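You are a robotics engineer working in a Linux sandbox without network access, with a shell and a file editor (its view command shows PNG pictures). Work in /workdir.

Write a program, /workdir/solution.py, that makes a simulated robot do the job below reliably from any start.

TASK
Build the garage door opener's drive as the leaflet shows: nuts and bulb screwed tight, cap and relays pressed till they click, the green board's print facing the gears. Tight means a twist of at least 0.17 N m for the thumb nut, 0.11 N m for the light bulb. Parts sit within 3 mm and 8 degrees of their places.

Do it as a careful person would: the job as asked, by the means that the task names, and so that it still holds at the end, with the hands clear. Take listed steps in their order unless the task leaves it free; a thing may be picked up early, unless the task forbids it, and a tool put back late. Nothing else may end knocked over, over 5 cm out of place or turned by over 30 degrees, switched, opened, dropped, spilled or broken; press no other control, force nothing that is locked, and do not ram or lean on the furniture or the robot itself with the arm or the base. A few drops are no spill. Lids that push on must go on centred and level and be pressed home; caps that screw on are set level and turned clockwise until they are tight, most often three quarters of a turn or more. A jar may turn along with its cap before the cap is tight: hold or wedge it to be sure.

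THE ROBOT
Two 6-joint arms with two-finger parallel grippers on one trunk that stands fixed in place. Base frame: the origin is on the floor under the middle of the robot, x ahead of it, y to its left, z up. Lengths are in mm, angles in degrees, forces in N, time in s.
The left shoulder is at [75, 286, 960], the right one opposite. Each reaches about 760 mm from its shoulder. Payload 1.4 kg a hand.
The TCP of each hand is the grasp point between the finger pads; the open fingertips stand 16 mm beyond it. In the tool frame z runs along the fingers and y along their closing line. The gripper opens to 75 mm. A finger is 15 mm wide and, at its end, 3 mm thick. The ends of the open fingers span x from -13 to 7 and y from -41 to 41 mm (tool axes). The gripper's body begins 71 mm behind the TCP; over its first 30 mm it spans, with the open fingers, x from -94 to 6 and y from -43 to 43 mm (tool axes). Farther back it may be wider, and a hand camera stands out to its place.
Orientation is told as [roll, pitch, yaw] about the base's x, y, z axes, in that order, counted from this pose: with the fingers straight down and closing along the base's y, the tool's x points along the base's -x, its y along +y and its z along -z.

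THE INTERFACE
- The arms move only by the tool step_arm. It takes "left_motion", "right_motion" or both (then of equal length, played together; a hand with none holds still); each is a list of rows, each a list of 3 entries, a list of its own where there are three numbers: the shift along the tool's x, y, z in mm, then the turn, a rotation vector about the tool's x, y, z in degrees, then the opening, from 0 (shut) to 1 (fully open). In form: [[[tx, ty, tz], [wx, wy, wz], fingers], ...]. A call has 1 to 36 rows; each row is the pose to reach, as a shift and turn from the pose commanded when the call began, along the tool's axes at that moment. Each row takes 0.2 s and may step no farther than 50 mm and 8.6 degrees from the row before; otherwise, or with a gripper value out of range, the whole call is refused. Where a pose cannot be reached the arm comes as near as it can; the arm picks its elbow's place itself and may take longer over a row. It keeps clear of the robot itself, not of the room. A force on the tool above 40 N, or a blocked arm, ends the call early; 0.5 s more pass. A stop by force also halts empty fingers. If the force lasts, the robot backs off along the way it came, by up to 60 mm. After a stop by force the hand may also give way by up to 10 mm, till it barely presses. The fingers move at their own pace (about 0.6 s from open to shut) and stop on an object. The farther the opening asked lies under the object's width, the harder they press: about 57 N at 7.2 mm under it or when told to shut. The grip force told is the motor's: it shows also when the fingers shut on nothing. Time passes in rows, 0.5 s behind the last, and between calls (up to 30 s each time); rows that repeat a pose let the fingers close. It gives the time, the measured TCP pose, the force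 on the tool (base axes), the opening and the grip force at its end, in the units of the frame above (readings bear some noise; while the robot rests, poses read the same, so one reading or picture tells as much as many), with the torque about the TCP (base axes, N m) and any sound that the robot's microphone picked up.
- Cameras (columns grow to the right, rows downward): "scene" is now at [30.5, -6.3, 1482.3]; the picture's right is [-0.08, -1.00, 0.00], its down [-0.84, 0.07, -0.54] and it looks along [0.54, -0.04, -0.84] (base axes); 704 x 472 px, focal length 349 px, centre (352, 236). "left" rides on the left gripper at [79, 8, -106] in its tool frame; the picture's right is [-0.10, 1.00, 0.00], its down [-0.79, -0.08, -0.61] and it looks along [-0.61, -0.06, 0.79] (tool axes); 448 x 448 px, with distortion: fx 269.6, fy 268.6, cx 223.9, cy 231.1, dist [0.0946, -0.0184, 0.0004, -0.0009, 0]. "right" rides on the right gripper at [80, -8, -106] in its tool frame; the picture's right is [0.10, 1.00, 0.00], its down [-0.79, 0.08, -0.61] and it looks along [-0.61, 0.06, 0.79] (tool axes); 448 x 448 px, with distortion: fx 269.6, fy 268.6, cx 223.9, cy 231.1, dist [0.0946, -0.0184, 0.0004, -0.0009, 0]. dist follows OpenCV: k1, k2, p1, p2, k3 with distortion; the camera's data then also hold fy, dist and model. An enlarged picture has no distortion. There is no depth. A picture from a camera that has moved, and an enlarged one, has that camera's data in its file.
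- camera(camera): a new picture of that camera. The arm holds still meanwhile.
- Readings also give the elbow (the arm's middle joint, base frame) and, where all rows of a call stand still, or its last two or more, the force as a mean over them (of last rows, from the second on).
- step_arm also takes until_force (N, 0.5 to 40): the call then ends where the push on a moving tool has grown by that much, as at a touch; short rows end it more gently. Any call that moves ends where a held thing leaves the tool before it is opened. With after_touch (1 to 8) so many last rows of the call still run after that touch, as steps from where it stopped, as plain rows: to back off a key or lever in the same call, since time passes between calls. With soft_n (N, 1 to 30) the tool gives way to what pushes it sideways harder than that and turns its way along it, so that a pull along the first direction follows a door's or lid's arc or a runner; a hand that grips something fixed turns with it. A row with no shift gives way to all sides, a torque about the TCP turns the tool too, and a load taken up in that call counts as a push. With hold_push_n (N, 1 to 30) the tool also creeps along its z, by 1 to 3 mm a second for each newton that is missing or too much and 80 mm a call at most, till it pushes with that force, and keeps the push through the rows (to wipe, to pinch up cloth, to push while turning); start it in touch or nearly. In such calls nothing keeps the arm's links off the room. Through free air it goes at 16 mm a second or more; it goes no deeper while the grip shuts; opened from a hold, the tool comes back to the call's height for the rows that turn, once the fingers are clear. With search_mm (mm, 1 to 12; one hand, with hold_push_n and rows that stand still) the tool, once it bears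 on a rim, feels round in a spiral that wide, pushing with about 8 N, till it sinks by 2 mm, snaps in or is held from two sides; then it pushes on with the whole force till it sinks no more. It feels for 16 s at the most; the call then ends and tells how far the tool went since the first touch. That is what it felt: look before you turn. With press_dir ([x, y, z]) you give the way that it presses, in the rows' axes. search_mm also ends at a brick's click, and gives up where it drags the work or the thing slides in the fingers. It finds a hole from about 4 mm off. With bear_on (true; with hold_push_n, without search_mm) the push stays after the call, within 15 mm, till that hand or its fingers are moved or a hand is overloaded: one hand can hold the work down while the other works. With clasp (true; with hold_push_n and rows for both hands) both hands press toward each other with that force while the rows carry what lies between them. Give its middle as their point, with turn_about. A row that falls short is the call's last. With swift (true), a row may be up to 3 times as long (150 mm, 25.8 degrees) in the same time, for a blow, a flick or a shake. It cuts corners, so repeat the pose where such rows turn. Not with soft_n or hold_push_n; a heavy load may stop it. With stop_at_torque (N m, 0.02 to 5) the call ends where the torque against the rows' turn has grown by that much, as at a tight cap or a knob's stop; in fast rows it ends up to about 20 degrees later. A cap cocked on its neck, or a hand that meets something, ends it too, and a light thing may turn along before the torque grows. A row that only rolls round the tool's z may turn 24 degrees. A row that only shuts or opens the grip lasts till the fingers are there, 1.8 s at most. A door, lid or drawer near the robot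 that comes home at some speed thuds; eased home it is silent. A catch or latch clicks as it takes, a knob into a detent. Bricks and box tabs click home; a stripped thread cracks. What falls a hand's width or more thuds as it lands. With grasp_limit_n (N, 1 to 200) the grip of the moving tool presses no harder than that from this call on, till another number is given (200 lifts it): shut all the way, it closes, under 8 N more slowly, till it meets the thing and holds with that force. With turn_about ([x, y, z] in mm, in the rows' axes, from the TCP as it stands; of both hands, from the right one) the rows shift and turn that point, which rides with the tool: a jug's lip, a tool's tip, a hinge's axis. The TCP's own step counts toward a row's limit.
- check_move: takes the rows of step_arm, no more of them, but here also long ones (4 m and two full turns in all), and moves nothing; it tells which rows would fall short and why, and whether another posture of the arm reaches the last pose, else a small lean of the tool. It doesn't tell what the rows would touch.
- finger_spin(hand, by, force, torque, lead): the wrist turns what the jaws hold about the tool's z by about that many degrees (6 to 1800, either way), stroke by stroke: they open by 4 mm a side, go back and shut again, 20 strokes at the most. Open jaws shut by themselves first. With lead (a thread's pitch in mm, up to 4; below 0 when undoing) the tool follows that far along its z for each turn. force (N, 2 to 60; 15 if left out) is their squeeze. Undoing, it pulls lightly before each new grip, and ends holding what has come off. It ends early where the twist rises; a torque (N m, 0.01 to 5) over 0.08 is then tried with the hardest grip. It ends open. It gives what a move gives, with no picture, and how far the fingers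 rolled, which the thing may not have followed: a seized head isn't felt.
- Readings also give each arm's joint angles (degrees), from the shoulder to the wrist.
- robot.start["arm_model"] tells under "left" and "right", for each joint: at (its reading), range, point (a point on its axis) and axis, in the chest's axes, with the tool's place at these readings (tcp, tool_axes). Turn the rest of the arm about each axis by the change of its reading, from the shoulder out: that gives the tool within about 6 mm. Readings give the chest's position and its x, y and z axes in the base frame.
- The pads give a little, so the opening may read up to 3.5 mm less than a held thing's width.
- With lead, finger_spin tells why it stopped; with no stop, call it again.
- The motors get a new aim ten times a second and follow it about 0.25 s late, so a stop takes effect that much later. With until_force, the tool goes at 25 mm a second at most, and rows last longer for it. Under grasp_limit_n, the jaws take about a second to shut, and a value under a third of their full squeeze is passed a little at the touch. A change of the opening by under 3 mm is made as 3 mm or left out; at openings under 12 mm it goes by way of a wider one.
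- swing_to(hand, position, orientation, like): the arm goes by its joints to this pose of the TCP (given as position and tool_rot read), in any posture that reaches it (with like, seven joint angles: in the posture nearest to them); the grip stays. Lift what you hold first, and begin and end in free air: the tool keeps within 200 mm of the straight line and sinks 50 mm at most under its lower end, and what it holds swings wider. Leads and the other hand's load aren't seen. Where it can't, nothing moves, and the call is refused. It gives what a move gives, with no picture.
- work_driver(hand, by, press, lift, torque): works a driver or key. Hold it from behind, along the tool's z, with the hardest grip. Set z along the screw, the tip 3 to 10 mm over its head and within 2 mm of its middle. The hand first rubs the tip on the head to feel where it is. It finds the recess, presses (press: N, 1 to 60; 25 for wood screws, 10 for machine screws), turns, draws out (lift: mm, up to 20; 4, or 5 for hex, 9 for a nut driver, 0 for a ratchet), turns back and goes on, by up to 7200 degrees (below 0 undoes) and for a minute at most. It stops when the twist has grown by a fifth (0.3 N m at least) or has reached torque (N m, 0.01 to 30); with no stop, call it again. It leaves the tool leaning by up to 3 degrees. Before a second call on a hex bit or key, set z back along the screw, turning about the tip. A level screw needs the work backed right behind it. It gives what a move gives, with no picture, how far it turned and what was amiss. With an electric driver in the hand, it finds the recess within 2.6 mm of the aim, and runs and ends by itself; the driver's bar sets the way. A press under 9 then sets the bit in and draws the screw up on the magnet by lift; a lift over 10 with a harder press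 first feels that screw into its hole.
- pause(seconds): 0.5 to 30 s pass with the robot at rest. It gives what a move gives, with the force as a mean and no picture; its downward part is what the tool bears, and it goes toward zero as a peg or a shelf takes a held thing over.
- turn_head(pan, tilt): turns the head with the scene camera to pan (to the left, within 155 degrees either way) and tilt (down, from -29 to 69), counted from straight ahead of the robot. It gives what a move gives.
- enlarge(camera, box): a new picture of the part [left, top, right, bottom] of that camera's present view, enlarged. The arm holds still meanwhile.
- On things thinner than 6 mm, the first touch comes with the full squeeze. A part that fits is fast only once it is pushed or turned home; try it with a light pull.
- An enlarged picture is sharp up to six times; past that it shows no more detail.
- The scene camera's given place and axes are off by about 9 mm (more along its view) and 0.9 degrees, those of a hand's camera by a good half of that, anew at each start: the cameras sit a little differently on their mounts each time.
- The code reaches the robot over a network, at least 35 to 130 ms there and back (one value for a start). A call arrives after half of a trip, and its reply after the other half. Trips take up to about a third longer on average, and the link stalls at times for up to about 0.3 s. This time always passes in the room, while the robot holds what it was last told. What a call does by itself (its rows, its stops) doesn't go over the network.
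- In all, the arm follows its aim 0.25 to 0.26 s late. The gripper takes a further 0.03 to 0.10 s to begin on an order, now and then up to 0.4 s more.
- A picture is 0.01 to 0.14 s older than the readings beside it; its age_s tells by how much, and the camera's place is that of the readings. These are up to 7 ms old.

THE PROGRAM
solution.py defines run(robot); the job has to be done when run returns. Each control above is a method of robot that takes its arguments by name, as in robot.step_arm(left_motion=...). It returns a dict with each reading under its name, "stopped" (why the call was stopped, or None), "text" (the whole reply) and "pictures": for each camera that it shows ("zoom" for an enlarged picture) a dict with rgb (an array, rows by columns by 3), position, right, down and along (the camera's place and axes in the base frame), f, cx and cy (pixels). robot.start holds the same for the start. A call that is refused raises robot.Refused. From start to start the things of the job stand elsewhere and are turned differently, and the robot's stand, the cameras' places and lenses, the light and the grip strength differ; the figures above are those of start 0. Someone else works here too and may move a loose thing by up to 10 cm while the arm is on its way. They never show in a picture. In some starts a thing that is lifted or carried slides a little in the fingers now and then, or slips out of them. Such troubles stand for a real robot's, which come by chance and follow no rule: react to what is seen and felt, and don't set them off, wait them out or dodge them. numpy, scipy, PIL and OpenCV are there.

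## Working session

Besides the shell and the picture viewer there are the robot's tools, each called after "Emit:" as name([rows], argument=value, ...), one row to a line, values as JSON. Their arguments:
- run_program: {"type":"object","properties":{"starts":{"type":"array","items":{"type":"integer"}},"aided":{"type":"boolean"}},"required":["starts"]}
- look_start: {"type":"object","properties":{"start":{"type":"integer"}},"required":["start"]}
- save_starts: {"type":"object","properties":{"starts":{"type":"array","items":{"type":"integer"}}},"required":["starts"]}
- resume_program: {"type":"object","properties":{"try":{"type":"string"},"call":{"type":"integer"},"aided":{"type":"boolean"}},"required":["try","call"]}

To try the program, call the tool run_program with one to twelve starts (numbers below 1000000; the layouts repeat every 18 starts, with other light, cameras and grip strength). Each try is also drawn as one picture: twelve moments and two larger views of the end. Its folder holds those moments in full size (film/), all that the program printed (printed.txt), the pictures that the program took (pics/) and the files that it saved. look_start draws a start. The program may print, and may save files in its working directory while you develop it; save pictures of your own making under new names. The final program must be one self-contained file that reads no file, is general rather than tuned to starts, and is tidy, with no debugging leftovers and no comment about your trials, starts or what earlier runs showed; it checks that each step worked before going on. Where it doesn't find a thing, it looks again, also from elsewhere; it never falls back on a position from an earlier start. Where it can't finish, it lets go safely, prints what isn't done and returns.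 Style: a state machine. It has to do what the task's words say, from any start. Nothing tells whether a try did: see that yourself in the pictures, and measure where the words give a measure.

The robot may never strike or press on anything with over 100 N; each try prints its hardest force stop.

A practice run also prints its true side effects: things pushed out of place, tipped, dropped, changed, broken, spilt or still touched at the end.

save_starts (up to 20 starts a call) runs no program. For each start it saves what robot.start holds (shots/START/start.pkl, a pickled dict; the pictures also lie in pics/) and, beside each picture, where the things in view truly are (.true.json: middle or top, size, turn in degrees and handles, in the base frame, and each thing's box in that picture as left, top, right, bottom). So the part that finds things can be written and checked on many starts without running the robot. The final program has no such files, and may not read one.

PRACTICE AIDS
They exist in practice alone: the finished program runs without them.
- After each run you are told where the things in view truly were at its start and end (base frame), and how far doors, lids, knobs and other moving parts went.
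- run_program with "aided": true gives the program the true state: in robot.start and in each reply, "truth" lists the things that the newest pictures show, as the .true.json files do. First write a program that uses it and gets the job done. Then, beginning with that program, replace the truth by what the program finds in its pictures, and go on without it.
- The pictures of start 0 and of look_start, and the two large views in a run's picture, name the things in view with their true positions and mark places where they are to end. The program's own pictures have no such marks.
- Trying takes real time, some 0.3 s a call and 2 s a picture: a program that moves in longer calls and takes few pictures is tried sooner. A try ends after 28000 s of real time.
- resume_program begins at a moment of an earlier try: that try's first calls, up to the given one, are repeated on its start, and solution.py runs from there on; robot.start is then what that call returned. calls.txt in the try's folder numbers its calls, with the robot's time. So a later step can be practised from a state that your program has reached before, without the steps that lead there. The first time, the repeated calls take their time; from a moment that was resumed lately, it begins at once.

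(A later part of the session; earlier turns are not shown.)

```bash
cd /workdir; ls -R runs/003_start0; cat runs/003_start0/calls.txt; python3 -c "
from PIL import Image
import glob
f=sorted(glob.glob('runs/003_start0/pics/*zoom*.png'))
print(f)
W=Image.new('RGB',(704*3,472*2))
for i in range(6): W.paste(Image.open(f[i]),((i%3)*704,(i//3)*472))
W.save('/tmp/a.png')
W=Image.new('RGB',(704*2,472*2))
for i in range(4): W.paste(Image.open(f[i+6]),((i%2)*704,(i//2)*472))
W.save('/tmp/b.png')
"
```

```text
runs/003_start0:
calls.txt
film
film.png
pics
printed.txt
solution.py

runs/003_start0/film:
00_0s.png
01_0s.png
02_0s.png
03_2s.png
04_2s.png
05_2s.png
06_2s.png
07_2s.png
08_2s.png
09_3s.png
10_3s.png
11_3s.png

runs/003_start0/pics:
000_left.json
000_left.png
000_right.json
000_right.png
000_scene.json
000_scene.png
002_scene.json
002_scene.png
003_zoom.json
003_zoom.png
004_zoom.json
004_zoom.png
005_zoom.json
005_zoom.png
006_zoom.json
006_zoom.png
007_zoom.json
007_zoom.png
008_zoom.json
008_zoom.png
009_zoom.json
009_zoom.png
010_zoom.json
010_zoom.png
011_zoom.json
011_zoom.png
012_zoom.json
012_zoom.png
1 1.8 s swing_to
2 1.9 s camera
3 2.0 s enlarge
4 2.1 s enlarge
5 2.3 s enlarge
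6 2.4 s enlarge
7 2.6 s enlarge
8 2.7 s enlarge
9 2.8 s enlarge
10 3.0 s enlarge
11 3.2 s enlarge
12 3.3 s enlarge
['runs/003_start0/pics/003_zoom.png', 'runs/003_start0/pics/004_zoom.png', 'runs/003_start0/pics/005_zoom.png', 'runs/003_start0/pics/006_zoom.png', 'runs/003_start0/pics/007_zoom.png', 'runs/003_start0/pics/008_zoom.png', 'runs/003_start0/pics/009_zoom.png', 'runs/003_start0/pics/010_zoom.png', 'runs/003_start0/pics/011_zoom.png', 'runs/003_start0/pics/012_zoom.png']
```

View /tmp/a.png

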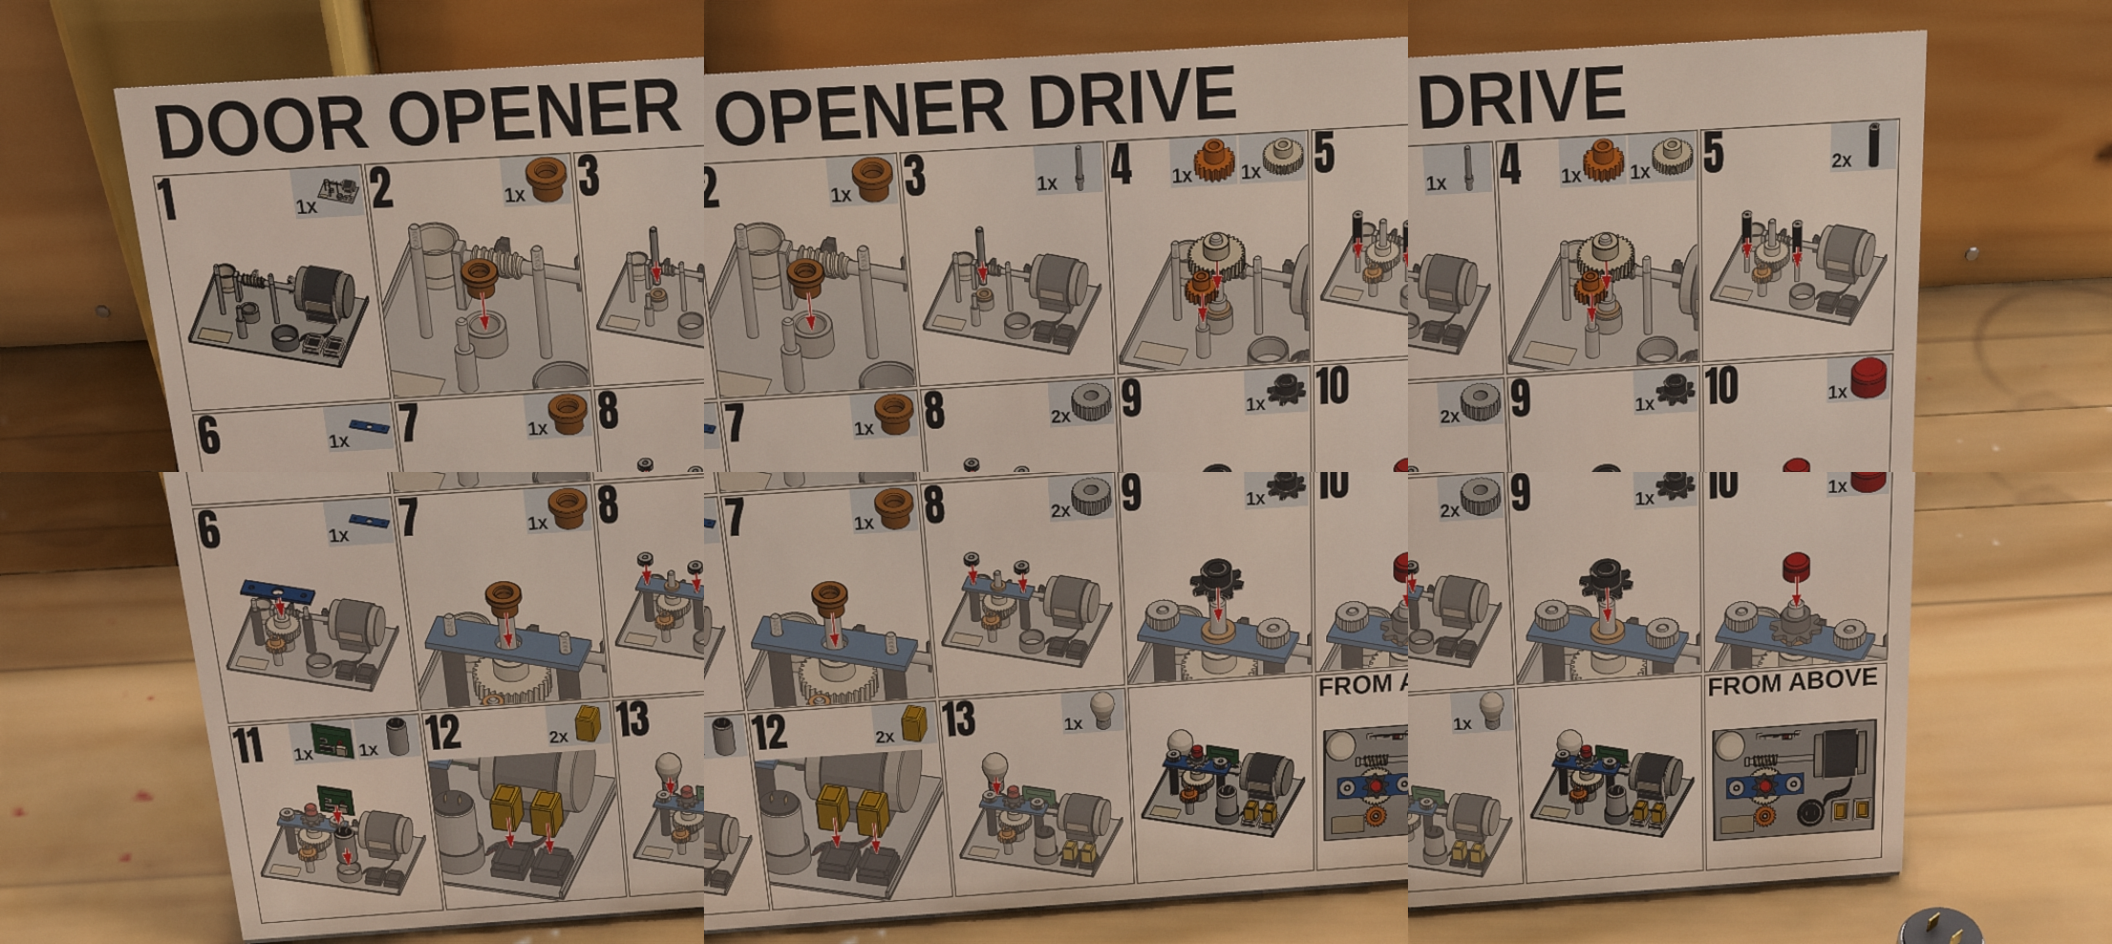

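View /tmp/b.png

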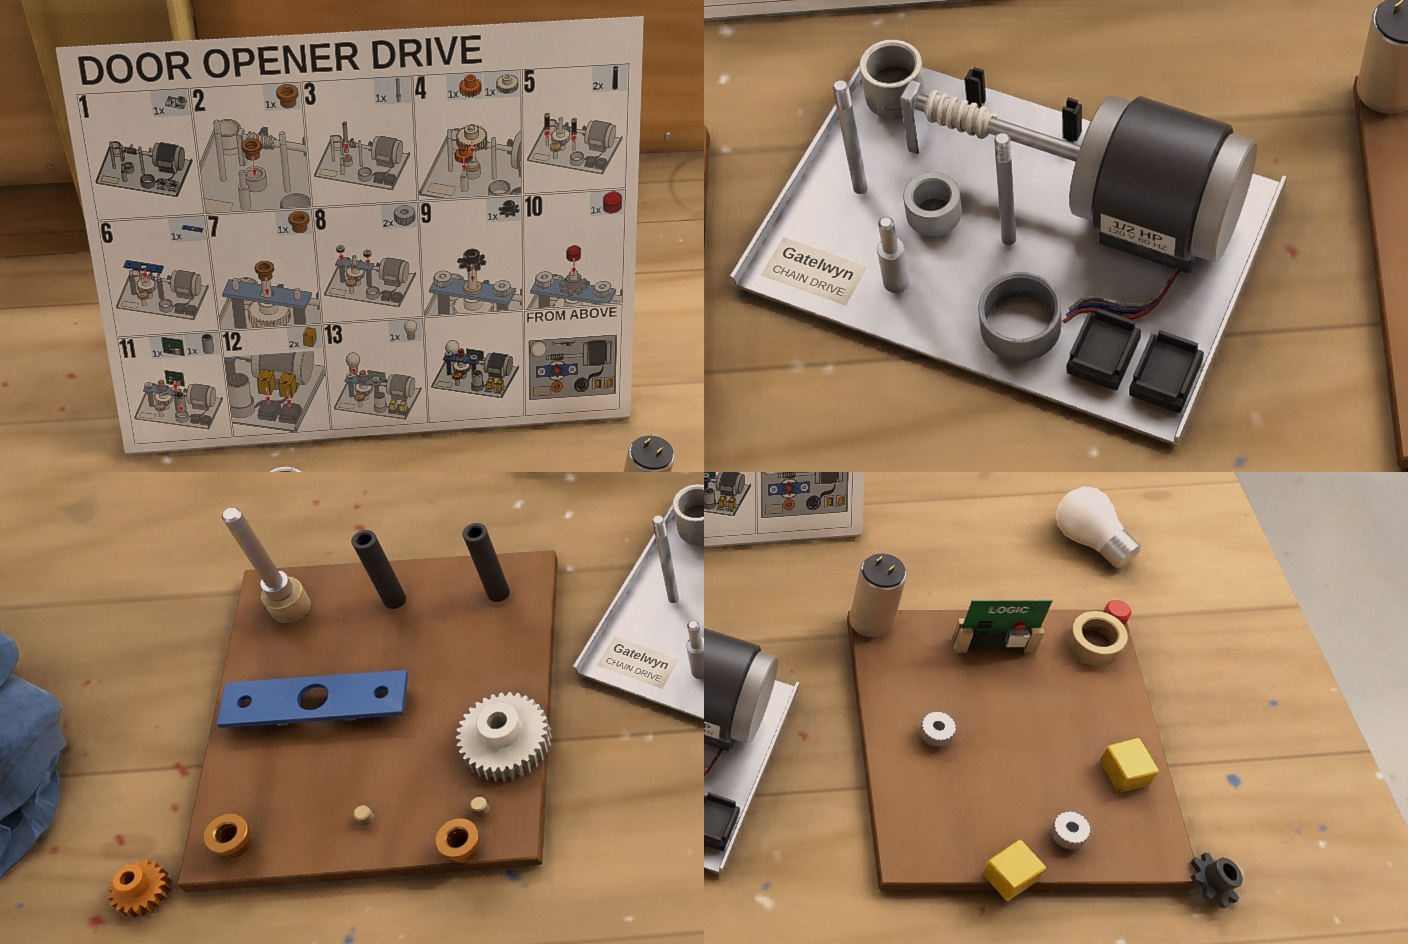

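View /workdir/runs/003_start0/film.png

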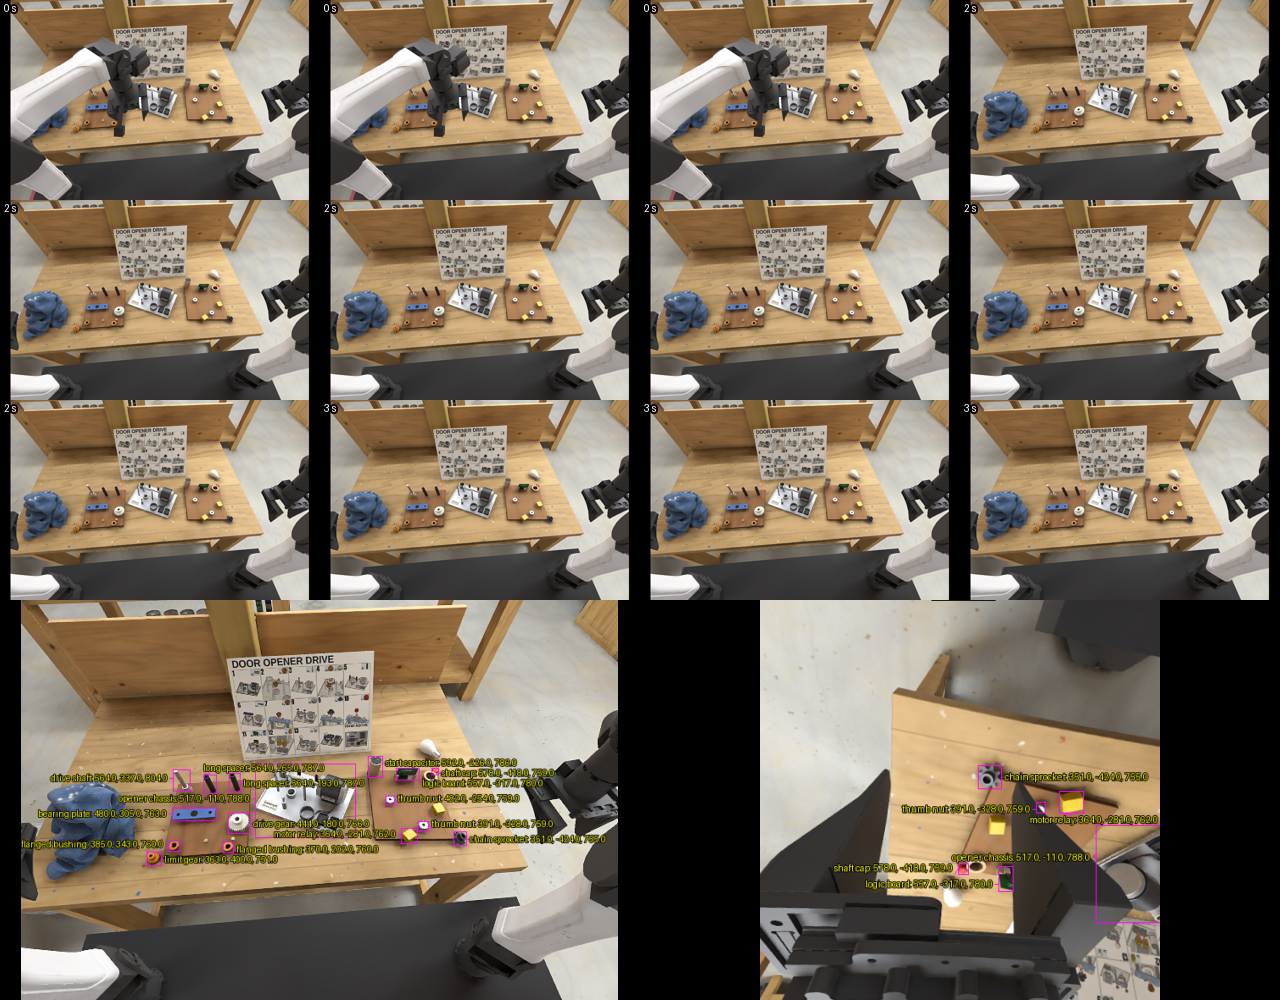

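```bash
mkdir -p /workdir/dev; cd /workdir
cat > dev/kin0.py <<'EOF'
import numpy as np
from scipy.spatial.transform import Rotation as Ro
R0=np.diag([-1.,1,-1])
def rot(v): return Ro.from_rotvec(np.radians(v)).as_matrix()
def rv(R): return np.degrees(Ro.from_matrix(R).as_rotvec())
def rpy2R(r): return Ro.from_euler('xyz',r,degrees=True).as_matrix()@R0
def R2rpy(R): return Ro.from_matrix(R@R0).as_euler('xyz',degrees=True)
def aim(yaw,tilt,roll=0): return rot([0,0,yaw])@rot([0,-tilt,0])@rot([roll,0,0])@R0
class Arm:
    def __init__(s,start,h):
        m=start['arm_model'][h]; s.at=np.array(m['at']); s.rng=np.array(m['range']); s.pt=np.array(m['point'])+start['chest position']; s.ax=np.array(m['axis'])
        s.tcp=np.array(m['tcp'])+start['chest position']; s.R=np.array(m['tool_axes']).T
    def fk(s,q):
        R=np.eye(3); t=np.zeros(3); J=np.zeros((6,7)); A=[];P=[]
        for i in range(7):
            a=R@s.ax[i]; p=R@s.pt[i]+t; A.append(a);P.append(p)
            Ri=rot(a*(q[i]-s.at[i])); R=Ri@R; t=Ri@(t-p)+p
        p=R@s.tcp+t
        for i in range(7): J[:3,i]=np.cross(A[i],p-P[i])*np.pi/180; J[3:,i]=A[i]
        return p,R@s.R,J
    def ik(s,p,R,q=None):
        q=np.array(s.at if q is None else q,float)
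        for _ in range(100):
            pp,RR,J=s.fk(q); e=np.r_[p-pp,rv(R@RR.T)*4]; J[3:]*=4
            if np.abs(e).max()<.02: break
            d=np.linalg.solve(J.T@J+.05*np.eye(7),J.T@e); d*=min(1,15/np.abs(d).max())
            q=np.clip(q+d,s.rng[:,0],s.rng[:,1])
        return q,np.abs(e).max()
EOF
cat > /tmp/t.py <<'EOF'
import sys,pickle; sys.path.insert(0,'/workdir/dev')
from kin0 import *
np.set_printoptions(precision=1,suppress=True)
st=pickle.load(open('/workdir/shots/0/start.pkl','rb'))
A=Arm(st,'left')
print(A.fk([-44.3, -2.7, 0.0, 102.8, 79.7, 90.4, -44.2])[:2])
for p in ([535,25,770],[535,25,860],[600,75,830],[614,337,840],[420,45,770],[420,45,860]):
    for tilt in (0,10,20,30,40):
        yaw=np.degrees(np.arctan2(p[1]-300,p[0]-60))
        print(p,tilt,*A.ik(np.array(p),aim(yaw,tilt)))
for s in range(18):
    st=pickle.load(open(f'/workdir/shots/{s}/start.pkl','rb')); print(s,st['chest position'],st['arm_model']['left']['point'][0],st['left_position'],st['right_position'],st['head pan, tilt'],st['pictures']['scene']['position'],st['pictures']['scene']['f'],st['pictures']['left']['f'],st['pictures']['left']['dist'])
EOF
python3 /tmp/t.py
```

```text
(array([201.3, 482.6, 999.7]), array([[-1., -0., -0.],
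       [-0.,  1.,  0.],
       [ 0.,  0., -1.]]))
[535, 25, 770] 0 [30.1 87.6  0.   7.3 80.2 90.   0. ] 34.42027160683318
[535, 25, 770] 10 [30.1 81.2  0.  19.7 67.7 90.   0. ] 10.262013686657156
[535, 25, 770] 20 [30.1 66.4  0.  49.9 43.7 90.   0. ] 0.005974910656434562
[535, 25, 770] 30 [30.1 56.   0.  73.  21.  90.   0. ] 0.004108366763596848
[535, 25, 770] 40 [30.1 50.2  0.  89.   0.7 90.   0. ] 0.002062482001054683
[535, 25, 860] 0 [30.1 69.5  0.  25.4 78.1 90.   0. ] 40.007279656895776
[535, 25, 860] 10 [30.1 78.9  0.   4.8 83.5 90.   0. ] 19.175080889304922
[535, 25, 860] 20 [30.1 63.9  0.  34.2 61.9 90.   0. ] 0.01752355270825228
[535, 25, 860] 30 [30.1 48.8  0.  65.  36.2 90.   0. ] 0.004238653777156779
[535, 25, 860] 40 [30.1 40.6  0.  83.6 15.8 90.   0. ] 0.0015403826671531746
[600, 75, 830] 0 [22.6 81.2  0.   8.7 81.5 90.   0. ] 62.078129385710554
[600, 75, 830] 10 [22.6 83.6  0.   2.7 77.9 90.   0. ] 35.75532441786822
[600, 75, 830] 20 [22.6 81.1  0.   7.6 69.7 90.   0. ] 12.318768256617545
[600, 75, 830] 30 [22.6 61.6  0.  48.  40.4 90.   0. ] 0.004572196270252195
[600, 75, 830] 40 [22.6 51.3  0.  71.6 17.1 90.   0. ] 0.005706405594122634
[614, 337, 840] 0 [-3.8 74.2  0.  20.4 79.3 90.   0. ] 50.490780016277995
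[614, 337, 840] 10 [-3.8 70.4  0.  26.5 69.1 90.   0. ] 20.531102487328667
[614, 337, 840] 20 [-3.8 66.9  0.  32.9 60.2 90.   0. ] 0.005550388417674949
[614, 337, 840] 30 [-3.8 51.6  0.  64.5 33.9 90.   0. ] 0.006120656568274402
[614, 337, 840] 40 [-3.8 43.7  0.  83.1 13.2 90.   0. ] 0.012376010913012526
[420, 45, 770] 0 [35.3 59.5  0.  63.7 56.8 90.   0. ] 0.002901816697239486
[420, 45, 770] 10 [35.3 49.3  0.  82.4 38.3 90.   0. ] 0.0017146303854763708
[420, 45, 770] 20 [35.3 41.6  0.  97.7 20.7 90.   0. ] 0.00052403528119928
[420, 45, 770] 30 [ 35.3  36.2   0.  110.9   2.9  90.    0. ] 0.01701058624409935
[420, 45, 770] 40 [ 35.3  33.3   0.  122.4 -15.6  90.    0. ] 0.00043432882060271246
[420, 45, 860] 0 [35.3 54.   0.  53.2 72.8 90.   0. ] 0.0014712889949614189
[420, 45, 860] 10 [35.3 41.9  0.  73.9 54.3 90.   0. ] 0.0028167647178773663
[420, 45, 860] 20 [35.3 32.5  0.  90.2 37.3 90.   0. ] 0.009493330051687888
[420, 45, 860] 30 [ 35.3  25.1   0.  104.3  20.6  90.    0. ] 0.0066044269679649634
[420, 45, 860] 40 [ 35.3  19.6   0.  117.    3.5  90.    0. ] 0.006801409947172488
0 [-0.1, 0.1, 960.1] [60.0, 300.0, -40.9] [261.9, 72.6, 1023.0] [243.3, -491.0, 982.1] [-4.7, 57.1] [  30.5   -6.3 1482.3] 349.4 269.6 [ 0.1 -0.   0.  -0.   0. ]
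1 [-0.1, -0.1, 960.0] [60.0, 300.0, -40.9] [323.3, 224.4, 1005.2] [286.2, -432.3, 979.4] [24.8, 50.9] [  30.5   35.3 1491. ] 264.5 269.6 [ 0.1 -0.   0.  -0.   0. ]
2 [-0.0, 0.1, 960.2] [60.0, 300.0, -40.9] [280.6, 433.6, 979.8] [240.1, -487.9, 1009.6] [-2.8, 52.2] [  36.7   -4.1 1489.1] 284.0 269.6 [ 0.1 -0.   0.  -0.   0. ]
3 [0.0, -0.0, 959.9] [60.0, 300.0, -40.9] [264.5, 456.4, 1015.9] [260.0, -468.5, 981.1] [-1.2, 47.2] [  42.1   -1.8 1496.5] 336.1 269.6 [ 0.1 -0.   0.  -0.   0. ]
4 [0.0, -0.0, 959.9] [60.0, 300.0, -40.9] [240.1, 491.8, 981.9] [280.3, -433.6, 981.8] [2.8, 58.6] [  28.8    3.7 1480.4] 305.3 269.6 [ 0.1 -0.   0.  -0.   0. ]
5 [0.1, 0.1, 959.9] [60.0, 300.0, -40.9] [292.8, 415.0, 981.6] [223.1, -505.3, 983.6] [-25.6, 57.8] [  22.5  -32.8 1481.4] 276.2 269.6 [ 0.1 -0.   0.  -0.   0. ]
6 [-0.2, -0.2, 959.9] [60.0, 300.0, -40.9] [313.4, 114.5, 983.9] [250.1, -476.5, 980.3] [-1.6, 55.6] [  32.7   -2.2 1484.4] 324.6 269.6 [ 0.1 -0.   0.  -0.   0. ]
7 [-0.1, -0.1, 960.1] [60.0, 300.0, -40.9] [293.0, 415.7, 980.7] [220.5, -504.4, 1009.1] [-6.0, 57.6] [  29.8   -7.9 1481.7] 364.3 269.6 [ 0.1 -0.   0.  -0.   0. ]
8 [0.1, 0.0, 960.0] [60.0, 300.0, -40.9] [287.3, 431.2, 981.4] [235.8, -497.4, 981.9] [3.0, 52.6] [  36.1    4.4 1488.5] 284.4 269.6 [ 0.1 -0.   0.  -0.   0. ]
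9 [0.1, -0.0, 959.9] [60.0, 300.0, -40.9] [218.9, 510.2, 983.2] [296.2, -410.1, 981.4] [-1.9, 58.5] [  29.1   -2.5 1480.5] 329.9 269.6 [ 0.1 -0.   0.  -0.   0. ]
10 [0.1, -0.1, 960.0] [60.0, 300.0, -40.9] [302.7, 142.7, 983.8] [268.9, -458.1, 982.3] [1.0, 57.8] [  29.9    1.4 1481.4] 344.8 269.6 [ 0.1 -0.   0.  -0.   0. ]
11 [0.1, 0.1, 959.9] [60.0, 300.0, -40.9] [276.5, 442.8, 981.2] [286.6, -171.0, 1015.4] [-8.3, 48.2] [  40.2  -12.6 1495. ] 363.1 269.6 [ 0.1 -0.   0.  -0.   0. ]
12 [0.0, 0.1, 960.0] [60.0, 300.0, -40.9] [288.6, 424.3, 980.3] [231.3, -500.6, 982.6] [-4.6, 64.5] [  20.7   -5.3 1473. ] 297.7 269.6 [ 0.1 -0.   0.  -0.   0. ]
13 [-0.0, -0.0, 959.9] [60.0, 300.0, -40.9] [277.8, 184.8, 1028.0] [278.2, -443.1, 980.9] [-0.5, 53.3] [  35.5   -0.7 1487.6] 294.1 269.6 [ 0.1 -0.   0.  -0.   0. ]
14 [-0.1, 0.0, 960.2] [60.0, 300.0, -40.9] [248.1, 479.2, 981.0] [274.3, -444.0, 980.5] [2.3, 56.2] [  32.     3.1 1483.6] 271.4 269.6 [ 0.1 -0.   0.  -0.   0. ]
15 [0.0, 0.1, 960.1] [60.0, 300.0, -40.9] [274.9, 443.6, 981.0] [336.6, -205.0, 983.0] [5.5, 57.6] [  29.8    7.3 1481.6] 304.7 269.6 [ 0.1 -0.   0.  -0.   0. ]
16 [0.1, 0.1, 960.0] [60.0, 300.0, -40.9] [313.6, 111.9, 984.8] [249.8, -477.8, 981.9] [0.4, 48.7] [  40.6    0.7 1494.3] 365.8 269.6 [ 0.1 -0.   0.  -0.   0. ]
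17 [-0.1, -0.0, 960.0] [60.0, 300.0, -40.9] [259.3, 467.3, 981.1] [266.8, -460.3, 980.5] [2.2, 58.4] [  29.     2.8 1480.5] 263.8 269.6 [ 0.1 -0.   0.  -0.   0. ]
```

```bash
cd /workdir; cat > solution.py <<'EOF'
import sys,pickle,time,os
sys.path.insert(0,'/workdir/dev')
import numpy as np
from scipy.spatial.transform import Rotation as Ro
R0=np.diag([-1.,1,-1])
def rot(v): return Ro.from_rotvec(np.radians(v)).as_matrix()
def rv(R): return np.degrees(Ro.from_matrix(R).as_rotvec())
def rpy2R(r): return Ro.from_euler('xyz',r,degrees=True).as_matrix()@R0
def R2rpy(R): return Ro.from_matrix(R@R0).as_euler('xyz',degrees=True)
def aim(yaw,tilt,roll=0): return rot([0,0,yaw])@rot([0,-tilt,0])@rot([roll,0,0])@R0
def run(robot):
    print(os.getcwd(), os.listdir('.'), os.path.exists('/workdir/dev'), os.cpu_count())
    print(robot.start.keys()); print(robot.start['truth'])
    LOG=[]
    def call(n,**k):
        t=time.time(); r=getattr(robot,n)(**k)
        print(n,{a:b for a,b in k.items() if 'motion' not in a},'%.2f'%(time.time()-t),list(r['pictures']),r['stopped'])
        LOG.append((n,k,{a:({c:{x:y for x,y in p.items() if x!='rgb'} for c,p in b.items()} if a=='pictures' else b) for a,b in r.items()}))
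        return r
    def show(r,h): print('   ',r['clock'],r[h+'_position'],r[h+'_tool_rot'],r[h+'_contact_force'],r[h+'_torque'],r[h+'_joint angles'],r[h+'_finger_gap'])
    for h,views in (('left',[((400,100,900),-30,10),((440,60,890),-30,25),((450,60,880),-80,30),((430,20,880),20,30),((440,40,900),-30,0)]),('right',[((400,-100,900),30,10),((440,-80,890),30,25),((450,-80,890),80,30),((420,-40,890),-20,30)])):
        for p,yaw,tilt in views:
            try:
                r=call('swing_to',hand=h,position=list(p),orientation=R2rpy(aim(yaw,tilt)).tolist()); show(r,h)
            except robot.Refused as e:
                print('refused',e); continue
            r=call('camera',camera=h)
            r=call('enlarge',camera=h,box=[112,112,336,336])
            r=call('enlarge',camera='scene',box=[230,130,470,290])
        if h=='left':
            for d in ([1,0,0],[1,0,0],[1,0,0],[1,0,0],[-1,0,0],[-1,0,0],[-1,0,0],[-1,0,0],[0,2,0],[0,2,0],[0,-2,0],[0,-2,0],[0,0,-2],[0,0,-2],[0,0,2],[0,0,2],[0,0,-20],[0,0,20]):
                r=call('step_arm',left_motion=[[d,[0,0,0],1]]); print(d); show(r,h)
            print(r['text'])
            r=call('pause',seconds=2); show(r,h)
            r=call('step_arm',left_motion=[[[0,0,0],[0,0,0],0]]); show(r,h)
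            r=call('camera',camera=h)
            r=call('step_arm',left_motion=[[[0,0,0],[0,0,0],.4]]); show(r,h)
            r=call('camera',camera=h)
            r=call('check_move',left_motion=[[[-200,0,0],[0,0,0],.4]]); print(r['text'])
            call('swing_to',hand='left',position=[200,480,1000],orientation=[0,0,0])
    pickle.dump(LOG,open('log.pkl','wb'))
EOF
```

```text
(no output)
```

Emit:
run_program(starts=[0], aided=true)

```text
start 0: the program ran to its end; ended at 35 s after 58 calls; force stops 0; side effects: none; picture: runs/004_start0/film.png
truly, at the start (base frame, mm): opener chassis middle [517.0, -11.0, 788.0], turned -117.0 degrees; flanged bushing middle [370.0, 202.0, 760.0], turned 38.0 degrees; flanged bushing middle [385.0, 343.0, 760.0], turned 45.0 degrees; drive shaft middle [564.0, 337.0, 804.0], turned -90.0 degrees; drive gear middle [444.0, 180.0, 766.0], turned 90.0 degrees; limit gear middle [363.0, 400.0, 751.0], turned 9.0 degrees; long spacer middle [564.0, 265.0, 787.0], turned -90.0 degrees; bearing plate middle [480.0, 305.0, 763.0], turned -90.0 degrees; chain sprocket middle [351.0, -424.0, 755.0], turned -4.0 degrees; start capacitor middle [592.0, -226.0, 786.0], turned -142.0 degrees; logic board middle [557.0, -317.0, 780.0], turned -95.0 degrees; thumb nut middle [391.0, -328.0, 759.0], turned 97.0 degrees; thumb nut middle [482.0, -254.0, 759.0], turned 25.0 degrees; shaft cap middle [578.0, -418.0, 759.0], turned 18.0 degrees; motor relay middle [364.0, -281.0, 762.0], turned -168.0 degrees; motor relay middle [439.0, -384.0, 762.0], turned 69.0 degrees
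truly, at the end (base frame, mm): opener chassis middle [517.0, -11.0, 788.0], turned -117.0 degrees; flanged bushing middle [370.0, 202.0, 760.0], turned 38.0 degrees; flanged bushing middle [385.0, 343.0, 760.0], turned 45.0 degrees; drive shaft middle [564.0, 337.0, 804.0], turned -90.0 degrees; drive gear middle [444.0, 180.0, 766.0], turned 90.0 degrees; limit gear middle [363.0, 400.0, 751.0], turned 9.0 degrees; long spacer middle [564.0, 265.0, 787.0], turned -90.0 degrees; long spacer middle [564.0, 193.0, 787.0], turned -90.0 degrees; bearing plate middle [480.0, 305.0, 763.0], turned -90.0 degrees; start capacitor middle [592.0, -226.0, 786.0], turned -142.0 degrees; logic board middle [557.0, -317.0, 780.0], turned -95.0 degrees; thumb nut middle [391.0, -328.0, 759.0], turned 97.0 degrees; thumb nut middle [482.0, -254.0, 759.0], turned 25.0 degrees; shaft cap middle [578.0, -418.0, 759.0], turned 18.0 degrees; motor relay middle [364.0, -281.0, 762.0], turned -168.0 degrees; light bulb middle [668.0, -430.0, 759.0], turned 119.0 degrees
e
    26.5 [432.4, 18.2, 887.1] [-1.2, -30.5, 20.6] [-0.5, -0.5, 0.8] [0.05, 0.0, 0.05] [42.0, 35.5, 0.0, 80.0, 48.3, 116.1, 58.5] 30.0
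camera {'camera': 'left'} 1.14 ['left'] None
check_move {} 0.29 [] None
left hand would fall short: row 1 (row 1: the arm can't take that pose from this posture; short by 58.0 mm and 0.0 degrees; no clear posture reaches the last pose from here; it does with the tool turned by [-5.0, -13.0, -5.0] degrees about the base axes)
swing_to {'hand': 'left', 'position': [200, 480, 1000], 'orientation': [0, 0, 0]} 2.43 [] None
swing_to {'hand': 'right', 'position': [400, -100, 900], 'orientation': [3.1805546814635168e-15, -9.99999999999999, 29.999999999999993]} 2.49 [] None
    30.2 [398.7, -99.5, 901.6] [0.4, -10.4, 30.3] [-2.7, -1.0, 0.9] [-0.02, -0.03, 0.07] [30.4, 28.4, 0.0, 85.9, 55.3, 89.7, 0.2] 75.1
camera {'camera': 'right'} 1.88 ['right'] None
enlarge {'camera': 'right', 'box': [112, 112, 336, 336]} 0.85 ['zoom'] None
enlarge {'camera': 'scene', 'box': [230, 130, 470, 290]} 1.29 ['zoom'] None
swing_to {'hand': 'right', 'position': [440, -80, 890], 'orientation': [-3.1805546814635168e-15, -24.999999999999996, 30.000000000000004]} 1.35 [] None
    31.6 [438.4, -78.3, 883.9] [0.4, -23.9, 30.0] [4.7, 2.5, 1.4] [-0.03, 0.07, 0.01] [30.2, 27.1, 0.0, 93.6, 35.4, 89.7, 0.2] 75.1
camera {'camera': 'right'} 1.45 ['right'] None
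enlarge {'camera': 'right', 'box': [112, 112, 336, 336]} 1.07 ['zoom'] None
enlarge {'camera': 'scene', 'box': [230, 130, 470, 290]} 1.17 ['zoom'] None
swing_to {'hand': 'right', 'position': [450, -80, 890], 'orientation': [6.3611093629270335e-15, -29.999999999999993, 79.99999999999999]} 2.07 [] None
    33.1 [448.8, -79.7, 891.8] [-0.5, -29.8, 79.8] [-3.5, -0.3, -1.1] [0.02, -0.06, -0.02] [25.0, 29.6, 0.0, 88.2, 43.5, 66.3, -50.8] 75.1
camera {'camera': 'right'} 1.35 ['right'] None
enlarge {'camera': 'right', 'box': [112, 112, 336, 336]} 1.08 ['zoom'] None
enlarge {'camera': 'scene', 'box': [230, 130, 470, 290]} 1.07 ['zoom'] None
swing_to {'hand': 'right', 'position': [420, -40, 890], 'orientation': [-1.5902773407317584e-15, -29.999999999999993, -19.999999999999996]} 1.80 [] None
    35.0 [419.5, -39.7, 891.7] [0.4, -30.1, -19.8] [-1.5, -2.5, 0.3] [0.04, 0.0, 0.02] [41.0, 30.3, 0.0, 87.0, 46.5, 115.8, 56.9] 75.1
camera {'camera': 'right'} 1.11 ['right'] None
enlarge {'camera': 'right', 'box': [112, 112, 336, 336]} 0.89 ['zoom'] None
enlarge {'camera': 'scene', 'box': [230, 130, 470, 290]} 1.15 ['zoom'] None
```

```bash
cd /workdir; ls runs/004_start0; head -c 9000 runs/004_start0/printed.txt | cut -c1-260; cat > dev/mont.py <<'EOF'
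import sys,glob
from PIL import Image,ImageDraw
def mont(files,out,cols=3,scale=1):
    ims=[Image.open(f).convert('RGB') if isinstance(f,str) else Image.fromarray(f) for f in files]
    ims=[i.resize((int(i.width*scale),int(i.height*scale)),Image.LANCZOS) for i in ims]
    w=max(i.width for i in ims); h=max(i.height for i in ims)
    W=Image.new('RGB',(w*min(cols,len(ims)),h*((len(ims)+cols-1)//cols)))
    for k,i in enumerate(ims):
        if isinstance(files[k],str): ImageDraw.Draw(i).text((3,3),files[k].split('/')[-1],fill=(255,255,0))
        W.paste(i,((k%cols)*w,(k//cols)*h))
    W.save(out)
if __name__=='__main__':
    mont(sys.argv[4:],sys.argv[1],int(sys.argv[2]),float(sys.argv[3]))
EOF
ls runs/004_start0/pics/*.png | tr '\n' ' '; python3 dev/mont.py /tmp/a.png 4 1 $(ls runs/004_start0/pics/*_left.png runs/004_start0/pics/*_right.png| grep -v 000_)
```

```text
calls.txt
film
film.png
log.pkl
pics
printed.txt
solution.py
/workdir/runs/004_start0 ['.link', 'solution.py', 'printed.txt', 'pics'] True 2
dict_keys(['stopped', 'text', 'clock', 'left_position', 'left_tool_rot', 'left_contact_force', 'left_torque', 'left_finger_gap', 'left_gripper_force', 'left_joint angles', 'left_elbow', 'right_position', 'right_tool_rot', 'right_contact_force', 'right_torque',
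[{'name': 'opener chassis', 'centre': [517.0, -11.0, 788.0], 'size': [250.0, 170.0, 97.0], 'yaw': -117.0, 'tilt': 0, 'foot_top_z': [740.0, 837.0]}, {'name': 'flanged bushing', 'centre': [370.0, 202.0, 760.0], 'size': [26.0, 26.0, 17.0], 'yaw': 38.0, 'tilt': 0,
swing_to {'hand': 'left', 'position': [400, 100, 900], 'orientation': [-3.1805546814635168e-15, -9.99999999999999, -29.999999999999993]} 1.46 [] None
    1.1 [400.3, 98.1, 902.7] [-0.2, -10.4, -30.0] [1.4, -1.0, 1.1] [0.01, 0.05, 0.04] [30.6, 28.8, 0.0, 85.1, 55.7, 89.9, 0.6] 75.1
camera {'camera': 'left'} 1.50 ['left'] None
enlarge {'camera': 'left', 'box': [112, 112, 336, 336]} 1.34 ['zoom'] None
enlarge {'camera': 'scene', 'box': [230, 130, 470, 290]} 1.15 ['zoom'] None
swing_to {'hand': 'left', 'position': [440, 60, 890], 'orientation': [3.1805546814635168e-15, -24.999999999999996, -30.000000000000004]} 1.21 [] None
    2.5 [440.0, 61.2, 888.0] [-0.1, -24.3, -29.9] [0.4, 0.4, -1.5] [-0.03, 0.02, -0.01] [32.3, 28.6, 0.0, 90.4, 36.6, 90.9, 2.1] 75.1
camera {'camera': 'left'} 1.65 ['left'] None
enlarge {'camera': 'left', 'box': [112, 112, 336, 336]} 1.23 ['zoom'] None
enlarge {'camera': 'scene', 'box': [230, 130, 470, 290]} 1.06 ['zoom'] None
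swing_to {'hand': 'left', 'position': [450, 60, 880], 'orientation': [-6.3611093629270335e-15, -29.999999999999993, -79.99999999999999]} 1.72 [] None
    4.2 [448.8, 60.4, 882.2] [0.5, -29.8, -80.3] [-5.3, 1.9, -0.6] [0.04, -0.01, 0.09] [27.3, 31.9, 0.0, 87.1, 41.6, 67.0, -48.9] 75.1
camera {'camera': 'left'} 1.44 ['left'] None
enlarge {'camera': 'left', 'box': [112, 112, 336, 336]} 1.12 ['zoom'] None
enlarge {'camera': 'scene', 'box': [230, 130, 470, 290]} 0.82 ['zoom'] None
swing_to {'hand': 'left', 'position': [430, 20, 880], 'orientation': [1.5902773407317584e-15, -29.999999999999993, 19.999999999999996]} 2.61 [] None
    6.1 [428.8, 19.8, 882.3] [-0.6, -29.8, 19.8] [-2.6, 4.9, -0.2] [-0.04, 0.01, -0.03] [42.0, 35.4, 0.0, 81.0, 47.9, 115.7, 58.0] 75.1
camera {'camera': 'left'} 1.98 ['left'] None
enlarge {'camera': 'left', 'box': [112, 112, 336, 336]} 1.06 ['zoom'] None
enlarge {'camera': 'scene', 'box': [230, 130, 470, 290]} 1.31 ['zoom'] None
refused it found no way there; nothing moved
step_arm {} 1.08 [] None
[1, 0, 0]
    7.5 [428.8, 19.9, 881.9] [-0.5, -29.9, 20.1] [-2.2, 2.6, -0.7] [-0.03, -0.02, -0.02] [42.0, 35.5, 0.0, 80.9, 48.0, 115.9, 58.4] 75.1
step_arm {} 1.05 [] None
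[1, 0, 0]
    8.3 [428.8, 19.9, 882.0] [-0.5, -29.9, 20.1] [1.5, -0.1, 0.4] [-0.02, 0.02, -0.03] [42.0, 35.5, 0.0, 80.9, 48.0, 115.9, 58.4] 75.1
step_arm {} 1.08 [] None
[1, 0, 0]
    9.1 [428.6, 19.7, 881.8] [-0.6, -29.9, 20.1] [0.3, 0.0, 0.6] [0.0, 0.04, -0.03] [42.0, 35.5, 0.0, 81.0, 48.0, 115.9, 58.5] 75.1
step_arm {} 0.88 [] None
[1, 0, 0]
    9.9 [428.1, 18.8, 881.9] [-0.6, -29.9, 20.2] [1.2, -1.3, 0.7] [0.01, 0.06, 0.0] [42.2, 35.5, 0.0, 81.0, 48.0, 115.9, 58.6] 75.1
step_arm {} 1.09 [] None
[-1, 0, 0]
    10.8 [428.0, 18.7, 882.0] [-0.6, -29.9, 20.2] [1.9, 0.0, 0.1] [-0.04, 0.02, -0.02] [42.2, 35.5, 0.0, 81.0, 48.0, 115.9, 58.6] 75.1
step_arm {} 1.03 [] None
[-1, 0, 0]
    11.6 [428.3, 19.0, 881.9] [-0.6, -29.9, 20.2] [-0.6, 1.3, 0.6] [-0.01, 0.03, -0.02] [42.1, 35.5, 0.0, 81.0, 48.0, 115.9, 58.6] 75.1
step_arm {} 1.77 [] None
[-1, 0, 0]
    12.4 [428.6, 19.3, 881.8] [-0.6, -29.9, 20.2] [-1.9, 1.7, -0.1] [-0.03, 0.02, 0.01] [42.1, 35.5, 0.0, 80.9, 48.0, 115.9, 58.6] 75.1
step_arm {} 1.04 [] None
[-1, 0, 0]
    13.2 [428.5, 19.8, 882.1] [-0.6, -29.9, 20.2] [-2.5, 1.7, -0.7] [-0.02, 0.0, 0.02] [42.1, 35.5, 0.0, 80.9, 48.1, 115.9, 58.6] 75.1
step_arm {} 0.86 [] None
[0, 2, 0]
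    14.0 [429.3, 20.8, 882.2] [-0.6, -29.9, 20.4] [2.6, -2.6, 0.0] [0.02, 0.04, 0.05] [41.9, 35.5, 0.0, 81.0, 48.0, 115.9, 58.5] 75.1
step_arm {} 1.27 [] None
[0, 2, 0]
    14.9 [428.2, 22.2, 879.8] [-0.2, -29.7, 20.1] [-1.1, 0.5, 0.6] [-0.03, 0.01, 0.01] [41.9, 35.5, 0.0, 81.4, 47.8, 115.9, 58.5] 75.1
step_arm {} 1.08 [] None
[0, -2, 0]
    15.7 [428.0, 21.7, 879.6] [-0.2, -29.7, 20.1] [-1.6, 2.3, 0.2] [0.01, -0.01, 0.0] [42.0, 35.5, 0.0, 81.4, 47.9, 115.9, 58.5] 75.1
step_arm {} 1.26 [] None
[0, -2, 0]
    16.5 [429.6, 19.9, 882.7] [-0.6, -29.9, 20.2] [-2.4, 2.5, -0.9] [-0.02, -0.01, 0.01] [42.0, 35.6, 0.0, 80.7, 48.1, 115.9, 58.5] 75.1
step_arm {} 1.20 [] None
[0, 0, -2]
    17.4 [428.5, 19.7, 883.1] [-0.4, -29.8, 20.1] [-2.4, 2.7, -1.1] [-0.08, 0.04, 0.0] [42.1, 35.6, 0.0, 80.6, 48.5, 115.9, 58.5] 75.1
step_arm {} 1.57 [] None
[0, 0, -2]
    18.2 [427.5, 19.8, 883.3] [-0.2, -29.7, 19.9] [-2.2, 1.7, -1.6] [-0.03, -0.01, 0.02] [42.1, 35.5, 0.0, 80.6, 48.7, 115.9, 58.5] 75.1
step_arm {} 1.29 [] None
[0, 0, 2]
    19.0 [427.8, 20.1, 883.2] [-0.2, -29.7, 20.0] [-1.6, 2.5, -1.2] [-0.02, 0.0, -0.01] [42.1, 35.6, 0.0, 80.6, 48.7, 115.9, 58.5] 75.1
step_arm {} 1.04 [] None
[0, 0, 2]
    19.8 [428.5, 21.0, 883.1] [-0.2, -29.7, 20.1] [-0.6, -1.3, 0.7] [0.0, 0.03, 0.04] [42.0, 35.6, 0.0, 80.6, 48.7, 115.9, 58.5] 75.1
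step_arm {} 0.92 [] None
[0, 0, -20]
    20.6 [418.2, 20.7, 886.1] [1.4, -29.0, 19.3] [0.0, 1.3, -1.6] [-0.08, 0.0, -0.04] [42.9, 35.3, 0.0, 80.0, 51.5, 116.1, 59.4] 75.1
step_arm {} 1.29 [] None
[0, 0, 20]
    21.5 [431.2, 17.2, 888.2] [-1.2, -30.4, 20.5] [-0.7, -0.1, 1.1] [0.0, 0.01, 0.05] [42.2, 35.4, 0.0, 79.8, 48.6, 116.1, 58.6] 75.1
clock: 21.5
left_position: [431.2, 17.2, 888.2]
left_tool_rot: [-1.2, -30.4, 20.5]
left_contact_force: [-0.7, -0.1, 1.1]
left_torque: [0.0, 0.01, 0.05]
left_finger_gap: 75.1
left_gripper_force: 0.0
left_joint angles: [42.2, 35.4, 0.0, 79.8, 48.6, 116.1, 58.6]
left_elbow: [187.8, 183.9, 1174.9]
right_position: [243.4, -491.0, 982.1]
right_tool_rot: [-0.7, 0.1, -0.2]
right_contact_force: [0.0, 0.3, 0.0]
right_torque: [0.02, 0.01, 0.02]
right_finger_gap: 75.1
right_gripper_force: 0.1
right_joint angles: [-39.7, 5.0, 0.0, 98.9, 75.7, 90.6, -39.5]
right_elbow: [93.1, -327.0, 1223.0]
left joints allow a turn about the tool's z of: [180.0, -60.0]
chest position: [-0.1, 0.1, 960.1]
chest axes: [[1.0, 0.0, 0.0], [0.0, 1.0, 0.0], [0.0, 0.0, 1.0]]
head pan, tilt: [-4.7, 57.1]
pause {'seconds': 2} 3.50 [] None
    24.1 [431.3, 17.4, 888.0] [-1.2, -30.4, 20.5] [-0.3, -0.3, 1.4] [-0.01, 0.01, 0.01] [42.1, 35.4, 0.0, 79.8, 48.6, 116.1, 58.6] 75.1
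step_arm {} 1.73 [] None
    25.4 [432.3, 18.0, 887.2] [-1.2, -30.5, 20.6] [-0.2, -1.2, 1.3] [0.0, 0.02, 0.04] [42.0, 35.5, 0.0, 80.0, 48.3, 116.2, 58.5] 0.0
camera {'camera': 'left'} 1.27 ['left'] None
step_arm {} 1.39 [] None
    26.5 [4
runs/004_start0/pics/000_left.png runs/004_start0/pics/000_right.png runs/004_start0/pics/000_scene.png runs/004_start0/pics/002_left.png runs/004_start0/pics/003_zoom.png runs/004_start0/pics/004_zoom.png runs/004_start0/pics/006_left.png runs/004_start0/pics/007_zoom.png runs/004_start0/pics/008_zoom.png runs/004_start0/pics/010_left.png runs/004_start0/pics/011_zoom.png runs/004_start0/pics/012_zoom.png runs/004_start0/pics/015_left.png runs/004_start0/pics/016_zoom.png runs/004_start0/pics/017_zoom.png runs/004_start0/pics/042_left.png runs/004_start0/pics/044_left.png runs/004_start0/pics/049_right.png runs/004_start0/pics/050_zoom.png runs/004_start0/pics/051_zoom.png runs/004_start0/pics/053_right.png runs/004_start0/pics/054_zoom.png runs/004_start0/pics/055_zoom.png runs/004_start0/pics/057_right.png runs/004_start0/pics/058_zoom.png runs/004_start0/pics/059_zoom.png runs/004_start0/pics/061_right.png runs/004_start0/pics/062_zoom.png runs/004_start0/pics/064_zoom.png 
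```

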